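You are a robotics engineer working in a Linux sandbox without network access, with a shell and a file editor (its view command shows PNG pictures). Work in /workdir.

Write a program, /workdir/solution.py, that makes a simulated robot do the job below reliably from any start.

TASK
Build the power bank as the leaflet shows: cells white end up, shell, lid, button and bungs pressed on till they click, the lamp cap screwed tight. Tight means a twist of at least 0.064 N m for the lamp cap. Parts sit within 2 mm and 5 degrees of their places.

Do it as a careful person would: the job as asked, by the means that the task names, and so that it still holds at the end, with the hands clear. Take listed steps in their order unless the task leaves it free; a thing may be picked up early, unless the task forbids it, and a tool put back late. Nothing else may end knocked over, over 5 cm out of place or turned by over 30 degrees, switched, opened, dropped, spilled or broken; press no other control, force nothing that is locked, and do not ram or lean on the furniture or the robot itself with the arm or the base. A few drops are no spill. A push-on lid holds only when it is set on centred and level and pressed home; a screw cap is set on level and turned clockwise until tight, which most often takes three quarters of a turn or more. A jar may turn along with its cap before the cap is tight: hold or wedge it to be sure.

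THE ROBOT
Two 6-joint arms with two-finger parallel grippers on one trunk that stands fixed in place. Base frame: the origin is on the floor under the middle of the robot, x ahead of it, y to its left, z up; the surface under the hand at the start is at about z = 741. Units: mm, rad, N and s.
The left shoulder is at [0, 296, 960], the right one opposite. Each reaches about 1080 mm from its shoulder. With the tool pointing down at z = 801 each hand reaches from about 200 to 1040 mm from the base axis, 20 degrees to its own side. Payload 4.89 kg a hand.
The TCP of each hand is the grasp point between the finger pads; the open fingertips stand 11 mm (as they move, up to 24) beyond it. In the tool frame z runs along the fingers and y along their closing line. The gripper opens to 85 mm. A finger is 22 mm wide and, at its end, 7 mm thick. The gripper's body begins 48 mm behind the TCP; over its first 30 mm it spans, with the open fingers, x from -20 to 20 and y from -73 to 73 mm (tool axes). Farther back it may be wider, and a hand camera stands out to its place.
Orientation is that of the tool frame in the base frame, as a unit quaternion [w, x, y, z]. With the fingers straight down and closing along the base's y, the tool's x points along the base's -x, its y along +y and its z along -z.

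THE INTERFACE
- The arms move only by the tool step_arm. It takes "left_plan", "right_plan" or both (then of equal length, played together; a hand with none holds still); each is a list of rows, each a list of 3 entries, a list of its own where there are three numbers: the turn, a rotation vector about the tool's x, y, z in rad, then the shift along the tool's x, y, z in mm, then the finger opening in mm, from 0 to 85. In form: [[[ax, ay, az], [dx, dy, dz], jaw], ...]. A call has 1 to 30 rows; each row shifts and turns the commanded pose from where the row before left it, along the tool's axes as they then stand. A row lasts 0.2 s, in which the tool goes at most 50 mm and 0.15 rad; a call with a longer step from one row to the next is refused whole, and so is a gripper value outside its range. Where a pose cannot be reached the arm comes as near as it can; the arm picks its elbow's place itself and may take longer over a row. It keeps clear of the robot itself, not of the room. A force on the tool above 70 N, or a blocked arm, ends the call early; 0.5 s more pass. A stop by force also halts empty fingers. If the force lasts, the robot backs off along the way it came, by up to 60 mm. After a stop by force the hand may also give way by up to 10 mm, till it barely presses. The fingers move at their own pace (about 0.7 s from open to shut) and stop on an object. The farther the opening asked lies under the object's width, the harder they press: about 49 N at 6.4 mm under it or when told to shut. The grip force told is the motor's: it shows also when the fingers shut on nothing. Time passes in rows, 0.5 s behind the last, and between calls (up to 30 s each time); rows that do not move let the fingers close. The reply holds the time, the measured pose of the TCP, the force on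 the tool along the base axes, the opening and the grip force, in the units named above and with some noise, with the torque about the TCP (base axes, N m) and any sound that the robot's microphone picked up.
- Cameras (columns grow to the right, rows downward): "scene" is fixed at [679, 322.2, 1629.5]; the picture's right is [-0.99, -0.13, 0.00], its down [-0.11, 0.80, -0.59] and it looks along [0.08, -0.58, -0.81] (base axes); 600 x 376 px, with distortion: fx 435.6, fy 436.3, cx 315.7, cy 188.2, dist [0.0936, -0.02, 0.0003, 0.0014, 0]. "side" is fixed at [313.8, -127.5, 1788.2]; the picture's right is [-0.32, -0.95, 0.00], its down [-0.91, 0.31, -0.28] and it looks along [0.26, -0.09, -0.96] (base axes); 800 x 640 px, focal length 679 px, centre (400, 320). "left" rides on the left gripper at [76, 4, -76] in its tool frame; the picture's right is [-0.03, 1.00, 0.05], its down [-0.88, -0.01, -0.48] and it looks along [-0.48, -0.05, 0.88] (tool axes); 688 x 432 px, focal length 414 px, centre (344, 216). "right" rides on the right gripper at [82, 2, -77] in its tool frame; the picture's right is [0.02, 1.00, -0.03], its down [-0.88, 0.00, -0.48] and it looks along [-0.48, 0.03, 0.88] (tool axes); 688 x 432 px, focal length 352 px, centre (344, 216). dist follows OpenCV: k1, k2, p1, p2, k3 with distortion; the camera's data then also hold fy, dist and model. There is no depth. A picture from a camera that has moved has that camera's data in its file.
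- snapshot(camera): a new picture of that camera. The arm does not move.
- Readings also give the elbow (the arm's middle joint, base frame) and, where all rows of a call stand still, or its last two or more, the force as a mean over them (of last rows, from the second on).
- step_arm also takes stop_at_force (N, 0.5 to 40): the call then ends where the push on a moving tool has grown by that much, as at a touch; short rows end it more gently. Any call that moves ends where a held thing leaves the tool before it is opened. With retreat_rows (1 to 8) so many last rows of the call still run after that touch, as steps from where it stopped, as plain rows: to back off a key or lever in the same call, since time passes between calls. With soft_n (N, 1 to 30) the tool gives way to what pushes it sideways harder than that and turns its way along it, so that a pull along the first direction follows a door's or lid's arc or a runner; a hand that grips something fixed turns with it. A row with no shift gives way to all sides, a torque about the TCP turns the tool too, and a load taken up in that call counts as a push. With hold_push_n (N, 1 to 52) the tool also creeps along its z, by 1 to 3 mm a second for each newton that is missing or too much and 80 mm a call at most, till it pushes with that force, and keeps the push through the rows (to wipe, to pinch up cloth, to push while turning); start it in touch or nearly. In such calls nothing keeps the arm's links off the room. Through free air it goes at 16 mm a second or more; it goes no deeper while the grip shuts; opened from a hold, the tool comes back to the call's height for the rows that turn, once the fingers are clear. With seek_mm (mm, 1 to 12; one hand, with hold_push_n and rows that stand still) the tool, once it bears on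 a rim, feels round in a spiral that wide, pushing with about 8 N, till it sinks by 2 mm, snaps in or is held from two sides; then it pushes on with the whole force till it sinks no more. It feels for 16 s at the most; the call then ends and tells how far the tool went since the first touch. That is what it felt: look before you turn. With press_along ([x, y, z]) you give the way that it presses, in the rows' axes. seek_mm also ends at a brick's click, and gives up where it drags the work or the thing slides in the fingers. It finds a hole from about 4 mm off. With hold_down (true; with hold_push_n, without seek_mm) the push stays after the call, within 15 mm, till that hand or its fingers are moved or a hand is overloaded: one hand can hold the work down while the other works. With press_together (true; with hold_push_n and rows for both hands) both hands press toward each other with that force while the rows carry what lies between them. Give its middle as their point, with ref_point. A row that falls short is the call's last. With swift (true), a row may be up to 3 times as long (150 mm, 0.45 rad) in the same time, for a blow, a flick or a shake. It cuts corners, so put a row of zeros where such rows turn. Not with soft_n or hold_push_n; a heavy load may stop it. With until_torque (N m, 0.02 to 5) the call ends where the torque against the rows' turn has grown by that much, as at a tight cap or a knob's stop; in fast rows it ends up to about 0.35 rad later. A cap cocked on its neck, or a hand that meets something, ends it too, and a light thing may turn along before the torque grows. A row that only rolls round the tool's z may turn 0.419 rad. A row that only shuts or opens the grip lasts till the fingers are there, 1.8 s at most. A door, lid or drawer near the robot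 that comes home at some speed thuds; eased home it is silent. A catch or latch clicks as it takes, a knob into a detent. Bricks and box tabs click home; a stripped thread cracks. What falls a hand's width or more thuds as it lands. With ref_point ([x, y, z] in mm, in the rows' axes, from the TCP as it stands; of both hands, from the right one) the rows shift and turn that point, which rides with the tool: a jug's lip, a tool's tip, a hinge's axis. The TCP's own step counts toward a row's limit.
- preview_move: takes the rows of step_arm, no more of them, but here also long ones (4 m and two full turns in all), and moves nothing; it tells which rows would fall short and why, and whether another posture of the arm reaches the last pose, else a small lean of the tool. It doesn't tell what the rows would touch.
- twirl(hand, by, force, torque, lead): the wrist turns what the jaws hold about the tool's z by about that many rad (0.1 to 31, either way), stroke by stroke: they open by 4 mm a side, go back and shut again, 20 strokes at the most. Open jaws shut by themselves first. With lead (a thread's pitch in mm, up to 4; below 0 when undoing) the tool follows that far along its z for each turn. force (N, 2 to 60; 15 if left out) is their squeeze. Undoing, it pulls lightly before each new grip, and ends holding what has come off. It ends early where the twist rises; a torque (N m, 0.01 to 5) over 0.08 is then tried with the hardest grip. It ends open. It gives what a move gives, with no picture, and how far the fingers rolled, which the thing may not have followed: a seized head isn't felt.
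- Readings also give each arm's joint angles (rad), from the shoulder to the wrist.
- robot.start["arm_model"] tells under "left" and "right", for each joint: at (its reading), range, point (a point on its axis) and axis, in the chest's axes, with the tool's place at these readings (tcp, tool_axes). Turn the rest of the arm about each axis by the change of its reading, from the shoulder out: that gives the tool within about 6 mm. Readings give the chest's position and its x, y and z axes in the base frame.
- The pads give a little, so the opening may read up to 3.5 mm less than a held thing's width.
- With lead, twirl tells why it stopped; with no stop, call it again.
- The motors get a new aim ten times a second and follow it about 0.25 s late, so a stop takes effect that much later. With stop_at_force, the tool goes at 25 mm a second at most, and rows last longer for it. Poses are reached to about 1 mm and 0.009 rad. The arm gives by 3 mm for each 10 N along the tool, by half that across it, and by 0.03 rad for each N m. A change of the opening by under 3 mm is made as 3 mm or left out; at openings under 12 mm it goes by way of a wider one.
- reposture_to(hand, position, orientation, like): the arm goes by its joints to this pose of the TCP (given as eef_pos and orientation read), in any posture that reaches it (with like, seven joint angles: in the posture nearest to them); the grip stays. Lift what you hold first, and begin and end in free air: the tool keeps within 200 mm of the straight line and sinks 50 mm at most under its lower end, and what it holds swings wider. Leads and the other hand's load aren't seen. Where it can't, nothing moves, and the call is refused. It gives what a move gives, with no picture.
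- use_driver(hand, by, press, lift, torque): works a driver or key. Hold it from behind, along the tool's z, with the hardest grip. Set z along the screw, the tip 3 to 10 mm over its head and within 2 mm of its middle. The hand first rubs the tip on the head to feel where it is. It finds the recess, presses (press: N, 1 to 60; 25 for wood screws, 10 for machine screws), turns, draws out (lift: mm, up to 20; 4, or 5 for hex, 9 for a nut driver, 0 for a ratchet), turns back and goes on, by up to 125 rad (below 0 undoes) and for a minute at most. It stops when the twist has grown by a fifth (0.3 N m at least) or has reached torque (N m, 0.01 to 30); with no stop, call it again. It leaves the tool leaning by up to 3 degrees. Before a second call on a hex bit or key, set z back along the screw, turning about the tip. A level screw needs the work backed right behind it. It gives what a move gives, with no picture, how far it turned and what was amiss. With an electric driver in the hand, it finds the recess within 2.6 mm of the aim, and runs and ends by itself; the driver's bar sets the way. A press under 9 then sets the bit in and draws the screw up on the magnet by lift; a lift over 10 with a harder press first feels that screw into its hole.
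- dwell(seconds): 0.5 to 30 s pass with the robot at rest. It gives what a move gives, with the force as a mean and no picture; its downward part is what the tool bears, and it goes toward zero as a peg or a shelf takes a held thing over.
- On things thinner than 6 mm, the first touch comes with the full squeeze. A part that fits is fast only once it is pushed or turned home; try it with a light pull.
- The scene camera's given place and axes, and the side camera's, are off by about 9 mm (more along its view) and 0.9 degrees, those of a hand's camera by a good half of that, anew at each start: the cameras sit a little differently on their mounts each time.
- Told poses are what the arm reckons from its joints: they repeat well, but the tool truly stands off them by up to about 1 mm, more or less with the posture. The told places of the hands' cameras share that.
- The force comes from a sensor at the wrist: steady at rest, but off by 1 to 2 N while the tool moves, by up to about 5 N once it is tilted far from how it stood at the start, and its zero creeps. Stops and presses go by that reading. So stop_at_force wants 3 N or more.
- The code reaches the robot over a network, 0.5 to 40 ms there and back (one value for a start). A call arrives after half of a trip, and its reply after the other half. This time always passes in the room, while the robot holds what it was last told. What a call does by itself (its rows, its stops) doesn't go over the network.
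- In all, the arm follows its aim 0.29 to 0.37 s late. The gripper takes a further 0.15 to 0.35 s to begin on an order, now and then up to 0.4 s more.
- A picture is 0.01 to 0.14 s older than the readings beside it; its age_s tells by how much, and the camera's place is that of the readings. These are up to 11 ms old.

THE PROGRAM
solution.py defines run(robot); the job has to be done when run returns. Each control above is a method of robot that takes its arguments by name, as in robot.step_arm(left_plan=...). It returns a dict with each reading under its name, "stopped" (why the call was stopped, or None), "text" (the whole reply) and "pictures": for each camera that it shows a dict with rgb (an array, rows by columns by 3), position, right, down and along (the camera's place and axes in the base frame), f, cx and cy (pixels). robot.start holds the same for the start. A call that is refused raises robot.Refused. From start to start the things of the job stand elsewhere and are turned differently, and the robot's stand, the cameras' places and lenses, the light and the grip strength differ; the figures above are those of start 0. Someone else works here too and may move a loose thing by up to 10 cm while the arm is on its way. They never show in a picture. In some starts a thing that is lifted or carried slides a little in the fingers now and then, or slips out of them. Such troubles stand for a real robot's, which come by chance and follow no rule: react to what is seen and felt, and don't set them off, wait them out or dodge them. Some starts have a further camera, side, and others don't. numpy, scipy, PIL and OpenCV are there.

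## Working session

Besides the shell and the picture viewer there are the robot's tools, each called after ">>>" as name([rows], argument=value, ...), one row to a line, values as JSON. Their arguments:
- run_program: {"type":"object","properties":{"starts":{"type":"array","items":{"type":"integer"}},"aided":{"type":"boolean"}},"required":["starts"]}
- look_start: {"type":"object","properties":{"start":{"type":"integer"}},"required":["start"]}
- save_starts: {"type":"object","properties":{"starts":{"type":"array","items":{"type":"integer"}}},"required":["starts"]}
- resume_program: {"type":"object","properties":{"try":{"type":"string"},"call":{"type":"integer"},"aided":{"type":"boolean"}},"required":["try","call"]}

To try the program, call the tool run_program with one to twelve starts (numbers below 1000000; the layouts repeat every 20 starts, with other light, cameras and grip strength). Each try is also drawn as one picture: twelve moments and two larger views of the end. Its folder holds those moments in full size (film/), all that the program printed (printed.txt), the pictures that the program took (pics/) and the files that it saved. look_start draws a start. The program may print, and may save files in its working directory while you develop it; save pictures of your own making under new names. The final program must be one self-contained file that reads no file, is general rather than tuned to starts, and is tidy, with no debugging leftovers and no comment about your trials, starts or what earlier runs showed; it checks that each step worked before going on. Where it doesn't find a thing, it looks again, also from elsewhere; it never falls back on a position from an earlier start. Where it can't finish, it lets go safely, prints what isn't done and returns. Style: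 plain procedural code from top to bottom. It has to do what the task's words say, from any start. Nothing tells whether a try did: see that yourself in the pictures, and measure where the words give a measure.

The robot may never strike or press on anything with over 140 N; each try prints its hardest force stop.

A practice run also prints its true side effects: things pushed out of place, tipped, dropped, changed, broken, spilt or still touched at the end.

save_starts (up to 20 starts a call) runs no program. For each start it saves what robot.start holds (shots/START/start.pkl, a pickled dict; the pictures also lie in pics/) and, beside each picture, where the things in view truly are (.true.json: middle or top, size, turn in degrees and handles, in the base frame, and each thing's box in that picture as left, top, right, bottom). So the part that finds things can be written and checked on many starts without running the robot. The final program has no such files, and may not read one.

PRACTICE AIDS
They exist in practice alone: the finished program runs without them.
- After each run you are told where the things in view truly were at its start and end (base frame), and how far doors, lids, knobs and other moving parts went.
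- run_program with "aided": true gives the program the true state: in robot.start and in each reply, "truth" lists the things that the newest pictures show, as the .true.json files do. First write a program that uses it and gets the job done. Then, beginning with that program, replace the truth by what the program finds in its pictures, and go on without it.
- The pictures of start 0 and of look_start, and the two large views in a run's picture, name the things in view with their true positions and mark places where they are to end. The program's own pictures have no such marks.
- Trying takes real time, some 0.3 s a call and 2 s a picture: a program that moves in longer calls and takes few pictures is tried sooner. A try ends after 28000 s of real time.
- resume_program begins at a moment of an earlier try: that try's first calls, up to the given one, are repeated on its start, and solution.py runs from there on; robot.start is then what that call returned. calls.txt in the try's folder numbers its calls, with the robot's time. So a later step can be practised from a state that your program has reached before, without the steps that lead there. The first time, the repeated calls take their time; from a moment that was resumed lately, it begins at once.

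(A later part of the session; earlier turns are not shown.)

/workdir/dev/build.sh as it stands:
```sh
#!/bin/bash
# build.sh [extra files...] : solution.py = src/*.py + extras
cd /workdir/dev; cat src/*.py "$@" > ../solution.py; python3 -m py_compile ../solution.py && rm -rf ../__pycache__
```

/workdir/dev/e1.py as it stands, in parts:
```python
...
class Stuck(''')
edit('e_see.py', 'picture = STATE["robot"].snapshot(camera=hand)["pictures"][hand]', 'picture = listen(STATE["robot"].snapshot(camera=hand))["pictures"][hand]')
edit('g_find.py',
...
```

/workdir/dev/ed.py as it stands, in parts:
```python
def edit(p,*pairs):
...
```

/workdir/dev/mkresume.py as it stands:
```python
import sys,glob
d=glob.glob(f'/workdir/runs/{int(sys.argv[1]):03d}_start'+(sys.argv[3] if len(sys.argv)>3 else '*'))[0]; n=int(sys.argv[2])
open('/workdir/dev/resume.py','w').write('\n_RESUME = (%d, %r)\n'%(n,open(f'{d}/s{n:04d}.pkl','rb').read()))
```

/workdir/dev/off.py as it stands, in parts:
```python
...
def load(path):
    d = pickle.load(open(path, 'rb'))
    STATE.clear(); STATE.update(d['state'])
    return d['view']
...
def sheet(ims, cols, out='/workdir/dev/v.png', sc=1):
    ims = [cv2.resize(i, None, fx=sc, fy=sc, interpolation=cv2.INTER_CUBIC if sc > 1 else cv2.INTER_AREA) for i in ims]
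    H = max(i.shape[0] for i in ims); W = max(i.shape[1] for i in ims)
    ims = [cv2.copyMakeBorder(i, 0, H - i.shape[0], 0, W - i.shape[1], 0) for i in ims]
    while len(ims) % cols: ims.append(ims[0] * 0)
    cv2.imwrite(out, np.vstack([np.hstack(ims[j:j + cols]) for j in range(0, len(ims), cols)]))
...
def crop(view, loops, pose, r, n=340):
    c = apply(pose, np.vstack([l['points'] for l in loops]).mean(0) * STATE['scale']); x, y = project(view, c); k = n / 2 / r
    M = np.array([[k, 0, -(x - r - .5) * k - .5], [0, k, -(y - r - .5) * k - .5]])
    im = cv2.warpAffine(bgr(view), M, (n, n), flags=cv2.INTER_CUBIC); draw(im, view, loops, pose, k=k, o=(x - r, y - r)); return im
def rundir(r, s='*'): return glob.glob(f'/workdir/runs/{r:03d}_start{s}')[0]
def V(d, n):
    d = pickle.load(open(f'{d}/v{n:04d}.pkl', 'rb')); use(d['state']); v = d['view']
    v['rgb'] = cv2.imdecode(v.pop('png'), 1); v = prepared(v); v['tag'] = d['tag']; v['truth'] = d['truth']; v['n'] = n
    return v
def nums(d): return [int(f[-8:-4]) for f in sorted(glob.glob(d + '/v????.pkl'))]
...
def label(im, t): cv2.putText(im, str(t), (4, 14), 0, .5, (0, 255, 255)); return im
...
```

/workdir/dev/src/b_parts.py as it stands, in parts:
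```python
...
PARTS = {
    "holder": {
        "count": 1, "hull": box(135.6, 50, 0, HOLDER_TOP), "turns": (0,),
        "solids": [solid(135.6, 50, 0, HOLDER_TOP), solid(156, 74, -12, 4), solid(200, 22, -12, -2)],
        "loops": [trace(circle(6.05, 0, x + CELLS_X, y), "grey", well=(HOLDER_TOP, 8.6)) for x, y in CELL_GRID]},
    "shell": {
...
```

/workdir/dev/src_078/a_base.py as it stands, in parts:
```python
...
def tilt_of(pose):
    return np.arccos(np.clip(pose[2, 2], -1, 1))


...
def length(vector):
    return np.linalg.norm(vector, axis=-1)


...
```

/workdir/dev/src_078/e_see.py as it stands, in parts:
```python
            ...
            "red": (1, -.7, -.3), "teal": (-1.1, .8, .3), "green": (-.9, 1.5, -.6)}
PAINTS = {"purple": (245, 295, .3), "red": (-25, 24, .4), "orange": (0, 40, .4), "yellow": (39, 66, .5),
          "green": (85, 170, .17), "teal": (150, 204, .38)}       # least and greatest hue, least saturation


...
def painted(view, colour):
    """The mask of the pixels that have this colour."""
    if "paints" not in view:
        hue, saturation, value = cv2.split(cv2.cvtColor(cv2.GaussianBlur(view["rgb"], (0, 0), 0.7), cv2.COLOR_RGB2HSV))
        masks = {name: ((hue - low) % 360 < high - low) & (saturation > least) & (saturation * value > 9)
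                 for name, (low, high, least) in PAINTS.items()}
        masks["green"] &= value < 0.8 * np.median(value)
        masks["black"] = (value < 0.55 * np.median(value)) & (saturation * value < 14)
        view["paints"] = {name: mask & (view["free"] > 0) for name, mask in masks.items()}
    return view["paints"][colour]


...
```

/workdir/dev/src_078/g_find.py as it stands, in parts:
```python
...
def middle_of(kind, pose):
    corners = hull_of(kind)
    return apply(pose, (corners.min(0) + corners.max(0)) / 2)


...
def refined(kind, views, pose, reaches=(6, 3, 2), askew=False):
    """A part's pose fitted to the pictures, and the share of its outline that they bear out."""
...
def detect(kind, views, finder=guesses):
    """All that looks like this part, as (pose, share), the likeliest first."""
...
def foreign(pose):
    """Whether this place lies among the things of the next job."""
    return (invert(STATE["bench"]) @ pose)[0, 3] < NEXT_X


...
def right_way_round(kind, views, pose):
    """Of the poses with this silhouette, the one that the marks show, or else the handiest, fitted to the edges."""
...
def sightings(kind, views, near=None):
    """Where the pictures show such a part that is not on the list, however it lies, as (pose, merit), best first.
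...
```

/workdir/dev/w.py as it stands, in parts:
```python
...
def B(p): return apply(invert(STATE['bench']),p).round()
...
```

```bash
cd /workdir/dev && cat > g44.py <<'E'
exec(open('w.py').read())
from multiprocessing import Pool
R=pickle.load(open('shells.pkl','rb'))
def job(r):
    d,n,tilt,pose=r; v=V(d,n); f=[(p,s) for p,s in detect('shell',[v]) if not foreign(p)]
    good=[length(middle_of('shell',p)-middle_of('shell',pose))<6 and abs(abs(p[2,2])-abs(pose[2,2]))<.1 for p,s in f]
    return bool(good and good[0]), len(good)-sum(good)
A=np.array(Pool(6).map(job,R)); st=np.array([r[2]==0 for r in R]); late=np.array([r[1]>100 for r in R])
for g in (st&~late,st&late,~st): print(g.sum(),A[g].sum(0))
print([(r[0][-12:],r[1]) for r,a in zip(R,A) if a[1]])
E
python3 g44.py; python3 - <<'E'
from ed import edit
edit('e_see.py','''"green": (85, 170, .17), "teal": (150, 204, .38)}       # least and greatest hue, least saturation''',
'''"green": (85, 170, .17), "teal": (150, 204, .38), "shaded teal": (125, 204, .08)}''',
'''PAINTS = {''','''# least and greatest hue, least saturation
PAINTS = {''',
'''        masks["black"] =''','''        masks["teal"] |= cv2.inRange(hue, 125, 204).astype(bool) & (saturation > 0.08) & (value < 0.5 * np.median(value))
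        masks["black"] =''')
edit('e_see.py',''', "shaded teal": (125, 204, .08)}''','}',
'''        masks["teal"] |= cv2.inRange(hue, 125, 204).astype(bool) & (saturation > 0.08) & (value < 0.5 * np.median(value))
''','''        shaded = (value < 0.5 * np.median(value)) & (saturation > 0.08) & (saturation * value > 3)
        masks["teal"] |= shaded & (hue > 125) & (hue < 204)       # the inside of the shell is dull
''')
E
python3 g44.py; cat t11.py
cat > g45.py <<'E'
exec(open('w.py').read())
d=rundir(83,298)
print([(n,pickle.load(open(f'{d}/v{n:04d}.pkl','rb'))['tag'].split('/')[-1]) for n in nums(d) if 385<n<497])
for ns in ((491,493,495),(434,436,438,440),(454,456,458,460)):
    vs=[V(d,n) for n in ns]; t=[t for t in vs[0]['truth'] if t['name']=='case shell'][0]; print(B(t['centre']),t['tilt'])
    for near in (None,np.array(t['centre'])):
        print([(B(middle_of('shell',p)),round(tilt_of(p),2),round(float(m),2)) for p,m in sightings('shell',vs,near)[:2]])
    p=right_way_round('shell',vs,sightings('shell',vs,near)[0][0]); print(B(middle_of('shell',p)),tilt_of(p),refined('shell',vs,p,(2,),True)[1])
E
python3 g45.py
```

```text
24 [23  0]
77 [59  6]
212 [182  26]
[('049_start181', 22), ('049_start181', 24), ('049_start197', 178), ('055_start200', 542), ('060_start216', 463), ('060_start219', 627), ('060_start219', 631), ('060_start220', 22), ('063_start234', 22), ('063_start236', 90), ('064_start236', 78), ('064_start236', 109), ('064_start236', 139), ('064_start236', 165), ('067_start240', 692), ('067_start240', 696), ('067_start240', 766), ('067_start240', 770), ('067_start241', 735), ('067_start243', 24), ('067_start243', 1154), ('067_start244', 741), ('067_start245', 537), ('067_start246', 499), ('083_start298', 26), ('083_start298', 434), ('083_start298', 436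), ('083_start298', 438), ('083_start298', 440), ('083_start298', 456), ('083_start298', 458)]
24 [24  0]
77 [76  8]
212 [183  26]
[('049_start181', 22), ('049_start181', 24), ('049_start197', 178), ('055_start200', 542), ('058_start208', 531), ('060_start216', 463), ('060_start219', 627), ('060_start219', 631), ('060_start220', 22), ('063_start234', 22), ('063_start236', 90), ('064_start236', 78), ('064_start236', 109), ('064_start236', 139), ('064_start236', 165), ('067_start240', 692), ('067_start240', 696), ('067_start240', 766), ('067_start240', 770), ('067_start241', 735), ('067_start243', 24), ('067_start243', 1154), ('067_start244', 741), ('067_start245', 537), ('067_start246', 499), ('083_start298', 26), ('083_start298', 434), ('083_start298', 436), ('083_start298', 438), ('083_start298', 440), ('083_start298', 456), ('083_start298', 458), ('083_start298', 519)]

# development only: opens the fingers in mid-carry, to practise the recovery (aided tries alone)
import random as _random
_follow, _command, _DROPPED = follow, command, {}
def command(side, control, **k):
    w = _C.pop("drop", None)
    if w:
        for row in k[side + "_plan"][-2:]: row[2] = w
        STATE[side]["jaw"] = w
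    return _command(side, control, **k)
def follow(hand, poses, jaw=None, **options):
    load = STATE[hand]["load"]
    if load and not options and len(poses) > 6 and not load.get("rolled") and "truth" in STATE["robot"].start:
        r = _C.setdefault("random", _random.Random(str(STATE["robot"].start["right_eef_pos"]) + str(STATE["right"]["mount"])))
        load["rolled"], kind = True, load["kind"]
        if r.random() < {"cell": .07, "cap": .8}.get(kind, .5) and kind not in _DROPPED:
            _DROPPED[kind] = k = r.randint(4, min(len(poses), 26))
            note("DROP", kind, k, len(poses))
            poses = (poses + poses[-1:] * 2)[:k + 2]
            _C["drop"] = float(min(85, opening(hand) + 6))
    return _follow(hand, poses, jaw, **options)
[(386, 'pick_up'), (395, 'fit_next'), (399, 'set_down'), (413, 'pick_up'), (415, 'pick_up'), (423, 'persist'), (428, 'search'), (430, 'search'), (432, 'search'), (434, 'examine'), (436, 'examine'), (438, 'examine'), (440, 'examine'), (442, 'search'), (444, 'search'), (446, 'search'), (448, 'search'), (450, 'search'), (452, 'search'), (454, 'examine'), (456, 'examine'), (458, 'examine'), (460, 'examine'), (462, 'fetch'), (464, 'pick_up'), (478, 'set_down'), (484, 'set_down'), (491, 'search'), (493, 'search'), (495, 'search')]
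[ -98. -208.   42.] 0
[(array([-104., -196.,   10.]), np.float64(1.57), 0.46), (array([-108., -211.,   10.]), np.float64(1.57), 0.45)]
[(array([ -97., -205.,   43.]), np.float64(0.08), 0.83), (array([ -97., -205.,   43.]), np.float64(3.07), 0.83)]
[ -97. -205.   40.] 0.055013149886201984 0.7119047619047619
[  45. -161.   29.] 90
[(array([  55., -153.,    3.]), np.float64(1.57), 0.37), (array([  41., -144.,    3.]), np.float64(1.57), 0.34)]
[(array([  47., -159.,   28.]), np.float64(1.57), 0.74), (array([  47., -159.,   28.]), np.float64(1.57), 0.74)]
[  46. -161.   27.] 1.5672565543524837 0.4928571428571429
[  45. -161.   29.] 90
[(array([  40., -152.,    7.]), np.float64(1.57), 0.46), (array([  56., -152.,    2.]), np.float64(1.57), 0.4)]
[(array([  48., -159.,   28.]), np.float64(1.57), 0.8), (array([  47., -159.,   28.]), np.float64(1.58), 0.8)]
[  46. -161.   27.] 1.5535968695775322 0.6196428571428572
```

```bash
cd /workdir/dev && cat > g46.py <<'E'
exec(open('w.py').read())
R={(r[0][-12:],r[1]):r for r in pickle.load(open('shells.pkl','rb'))}; ims=[]
for k in [('049_start181',22),('049_start197',178),('055_start200',542),('060_start216',463),('060_start220',22),('063_start234',22),('067_start243',24),('083_start298',26),('083_start298',434),('083_start298',438),('067_start245',537),('058_start208',531)]:
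    d,n,tilt,pose=R[k]; v=V(d,n); f=[(p,s) for p,s in detect('shell',[v]) if not foreign(p)]
    print(k,[((middle_of('shell',p)-middle_of('shell',pose)).round(),round(float(tilt_of(p)),1),round(float(s),2)) for p,s in f])
    ims.append(label(crop(v,PARTS['shell']['loops'],f[0][0],130,300),k[0][-3:]))
sheet(ims,4)
E
python3 g46.py
```

```text
('049_start181', 22) [(array([ 2., -2., -6.]), 1.6, 0.96)]
('049_start197', 178) [(array([ 2., -1., -6.]), 1.6, 1.0)]
('055_start200', 542) [(array([-1.,  7., -0.]), 1.6, 0.65)]
('060_start216', 463) [(array([ 2., -3., -5.]), 1.6, 0.97)]
('060_start220', 22) [(array([-0., -3., -5.]), 1.6, 0.97)]
('063_start234', 22) [(array([ 0., -4., -4.]), 1.6, 0.97), (array([ 3., 10., 13.]), 3.1, 0.59)]
('067_start243', 24) [(array([ 0., -0., -6.]), 1.6, 0.96)]
('083_start298', 26) [(array([ 1., -3., -5.]), 1.6, 0.97)]
('083_start298', 434) [(array([-4.,  3., -6.]), 1.6, 0.71)]
('083_start298', 438) [(array([ 3., -3., -4.]), 1.6, 0.96)]
('067_start245', 537) [(array([-0.,  2., -3.]), 1.6, 0.98), (array([  3., -10.,  12.]), 3.1, 0.66)]
('058_start208', 531) [(array([ 0.,  2., -2.]), 0.0, 0.85), (array([  7.,  19., -27.]), 1.6, 0.61)]
```

View /workdir/dev/v.png

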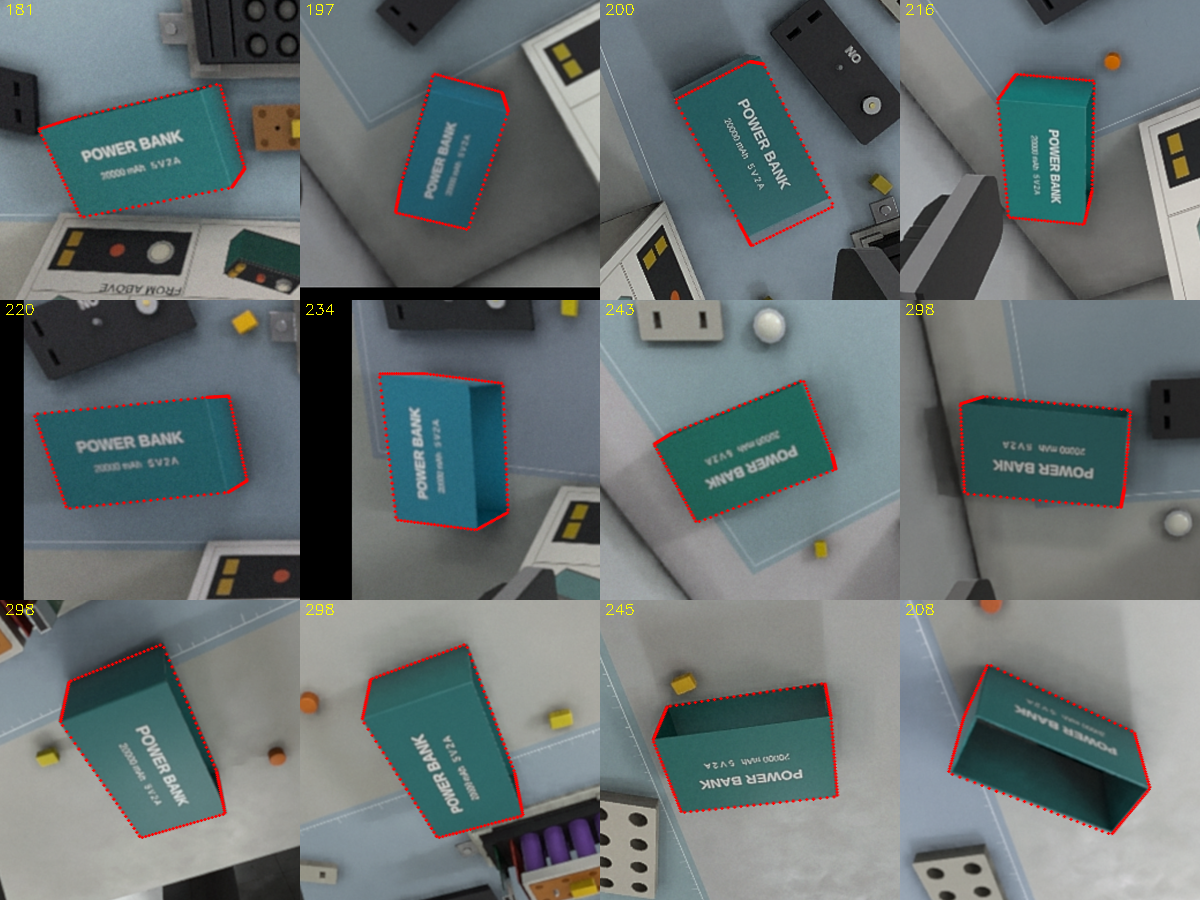

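```bash
cd /workdir/dev && ls ../runs/083_start298/s*.pkl | tail -3 && n=$(ls ../runs/083_start298/s[0-9]*.pkl | tail -1 | sed 's/.*s0*\([0-9]*\).pkl/\1/') && echo $n && python3 mkresume.py 83 $n 298 && ./build.sh hook.py resume.py
```

```text
../runs/083_start298/s0411.pkl
../runs/083_start298/s0426.pkl
../runs/083_start298/s0489.pkl
489
```

>>> resume_program(try="083_start298", call=489)

```text
start 298: the program ran to its end; ended at 1351 s after 229 calls; force stops 0; side effects: none; picture: runs/084_start298/film.png
truly, at the start (base frame, mm): purple cell middle [530.0, -33.0, 781.0], turned 159.0 degrees; purple cell middle [770.0, 16.0, 785.0], turned 106.0 degrees; purple cell middle [723.0, -20.0, 785.0], turned 151.0 degrees; purple cell middle [765.0, -25.0, 785.0], turned -73.0 degrees; purple cell middle [718.0, -60.0, 785.0], turned 73.0 degrees; purple cell middle [761.0, -65.0, 785.0], turned -126.0 degrees; purple cell middle [714.0, -101.0, 785.0], turned -93.0 degrees; purple cell middle [653.0, -107.0, 781.0], turned -78.0 degrees; fibre divider middle [840.0, -96.0, 784.0], turned -99.0 degrees; charging board middle [833.0, -140.0, 789.0], turned -99.0 degrees; cell spacer middle [824.0, -295.0, 767.0], turned 85.0 degrees; contact plate middle [854.0, -20.0, 753.0], turned -34.0 degrees; case shell middle [790.0, -625.0, 776.0], turned 70.0 degrees; case lid middle [796.0, -454.0, 757.0], turned -103.0 degrees; lamp cap middle [901.0, -527.0, 756.0], turned -81.0 degrees; button cap middle [468.0, -359.0, 753.0], turned -71.0 degrees
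truly, at the end (base frame, mm): purple cell middle [752.0, -217.0, 793.0], turned 117.0 degrees; purple cell middle [721.0, -237.0, 793.0], turned 157.0 degrees; purple cell middle [747.0, -242.0, 793.0], turned 86.0 degrees; purple cell middle [716.0, -262.0, 793.0], turned -24.0 degrees; purple cell middle [711.0, -286.0, 793.0], turned 122.0 degrees; purple cell middle [743.0, -267.0, 793.0], turned 162.0 degrees; purple cell middle [737.0, -291.0, 793.0], turned -163.0 degrees; purple cell middle [726.0, -212.0, 793.0], turned -91.0 degrees; fibre divider middle [721.0, -305.0, 792.0], turned -101.0 degrees; charging board middle [716.0, -327.0, 797.0], turned -101.0 degrees; cell spacer middle [731.0, -252.0, 827.0], turned 79.0 degrees; contact plate middle [731.0, -252.0, 834.0], turned 79.0 degrees; case shell middle [728.0, -269.0, 801.0], turned -101.0 degrees; case lid middle [728.0, -269.0, 845.0], turned -101.0 degrees; lamp cap middle [736.0, -227.0, 856.0], turned 118.0 degrees; button cap middle [727.0, -274.0, 853.0], turned -51.0 degrees
left: 0
```

```bash
cd /workdir/dev && cp sol_078.py ../solution.py; head -20 $(ls -d ../runs/*_start298 | tail -1)/notes.txt | cut -c1-150; echo; grep -n -B7 -A3 "no longer between" ../runs/083_start284/notes.txt ../runs/083_start285/notes.txt | cut -d/ -f3- | cut -c1-170
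```

```text
495 sighting shell 0.88 [ -96.69 -207.29   39.62]
504 examined shell 0.86 0.62 [ -96.2 -207.3   -0.3] 0.38
504 examined shell 0.44 0.63 [ -96.2 -207.9   -0.4] 0.45
504 sighting shell 0.46 [-104.51 -195.31   10.  ]
504 sighting shell 0.45 [-107.76 -210.97   10.  ]
504 sighting shell 0.03 [60.89 -5.39 28.  ]
504 sighting shell -0.09 [72.35 52.86 11.  ]
508 shell right 0 0 cost 1.6 share 0.82 [ 1.2 -0.4 -1.2  0.   0.   0. ] z -1.24
513 last look 0.96
514 grip -0.35 [0.2, -0.6, 0.6]
517 shell slide 15.71 0.9
533 down 0 0 -0.17 None
533 in -0.17
543 press 14 [0.2, 0.0, 14.1] [-0.8  0.  -0.7] []
544 press 22 [-1.4, -0.2, 22.2] [ 0.2  0.  -0.4] []
545 press 28 [0.3, -0.9, 27.0] [ 0.1  0.3 -0.9] ['snap']
546 press 3 [-0.5, -0.6, 2.7] [0.1 0.  1. ] ['snap']
551 SEEN shell 0.77 [-0.1 -0.2 -1.2 -0.   0.   0.2]
555 SEEN plate 0.94 [-0.3  0.8 -1.  -0.   0.   0.3]
559 lid right 0 0 cost 5.04 share 0.8 [-0.1 -0.   0.2  0.   0.  -0.1] z -0.41

083_start284/notes.txt-58-311 last look 0.68
083_start284/notes.txt-59-312 grip 0.41 [-0.7, 0.2, 0.8]
083_start284/notes.txt-60-315 in hand 0.92 0.92 [0.  0.2 0.2 1.6] 
083_start284/notes.txt-61-322 down 0 0 -1.08 None
083_start284/notes.txt-62-328 SEEN board 1.0 [ 0.  -0.2 -0.9 -0.  -3.7 -0.1]
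083_start284/notes.txt-63-332 spacer right 0 0 cost 1.59 share 0.94 [-0.6  0.4 -0.9  0.   0.   0.1] z -1.05
083_start284/notes.txt-64-343 last look 0.0
083_start284/notes.txt:65:345 TROUBLE Trouble('the spacer is no longer between the fingers') None None
083_start284/notes.txt-66-352 sighting spacer 1.0 [  32.39 -143.61    7.46]
083_start284/notes.txt-67-361 ends 0.0 0.01 shares 0.93 0.23
083_start284/notes.txt-68-361 examined spacer 0.99 0.93 [  31.9 -143.9    0.7] 0.14
--
083_start285/notes.txt-65-340 grip 0.45 [1.0, -0.7, 0.4]
083_start285/notes.txt-66-343 in hand 0.93 0.93 [ 0.  -0.2  0.   1.7] 
083_start285/notes.txt-67-349 down 0 0 0.13 None
083_start285/notes.txt-68-355 SEEN board 0.98 [ 0.   0.2 -0.3 -0.  -1.7 -0.1]
083_start285/notes.txt-69-357 free 48 [0.   0.   0.   0.01]
083_start285/notes.txt-70-362 spacer left 0 0 cost 4.19 share 0.98 [ 0.6 -1.4  0.5  0.   0.  -0.1] z 0.06
083_start285/notes.txt-71-367 last look 0.0
083_start285/notes.txt:72:369 TROUBLE Trouble('the spacer is no longer between the fingers') None None
083_start285/notes.txt-73-377 sighting spacer 0.98 [-276.11  169.63    4.9 ]
083_start285/notes.txt-74-381 ends 0.0 -0.01 shares 0.93 0.44
083_start285/notes.txt-75-381 examined spacer 0.98 0.93 [-275.7  169.3    0.7] 0.22
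```

```bash
cd /workdir/dev && python3 final.py && cp ../solution.py sol_085.py && rm -rf src_085 sol_083.py && cp -r src src_085 && diff sol_078.py sol_085.py
```

```text
unused top: {'run'}
2137 lines
275c275
<     stage("shell", (0, 0, 0), [74, 17], 4, 10, "click"),
---
>     stage("shell", (0, 0, 0), [74, 17], 5, 10, "click"),
609a610
> # least and greatest hue, least saturation
611c612
<           "green": (85, 170, .17), "teal": (150, 204, .38)}       # least and greatest hue, least saturation
---
>           "green": (85, 170, .17), "teal": (150, 204, .38)}
697a699,700
>         shaded = (value < 0.5 * np.median(value)) & (saturation > 0.08) & (saturation * value > 3)
>         masks["teal"] |= shaded & (hue > 125) & (hue < 204)       # the inside of the shell is dull
1699a1703,1712
> def shell_slide(view, grip):
>     """How far the shell has slid down. Its slant is fitted too, or its inner rim would pass for its outline."""
>     loops = held_loops("shell")
>     start = best_of([view], loops, [spin(0, swing, 0) @ grip @ shift(x, 0, -way) for x in range(-3, 4)
>                                     for way in np.arange(-2, 20, 0.5) for swing in np.arange(-0.04, 0.041, 0.02)])
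>     pose, share, _, _ = fit([view], loops, start, np.eye(4), [3, 2, 5, 0.02, 0.05, 0.02], (6, 4, 2, 2))
>     slide = (invert(pose) - invert(grip))[2, 3]
>     return slide if slide > 2 and share > 0.4 else 0
> 
> 
1704a1718,1720
>     if kind == "shell" and not (load["hold"]["fetch"] or load["askew"]):
>         load["grip"] = load["taken"] @ shift(0, 0, -shell_slide(view, load["taken"]))
>         return
```

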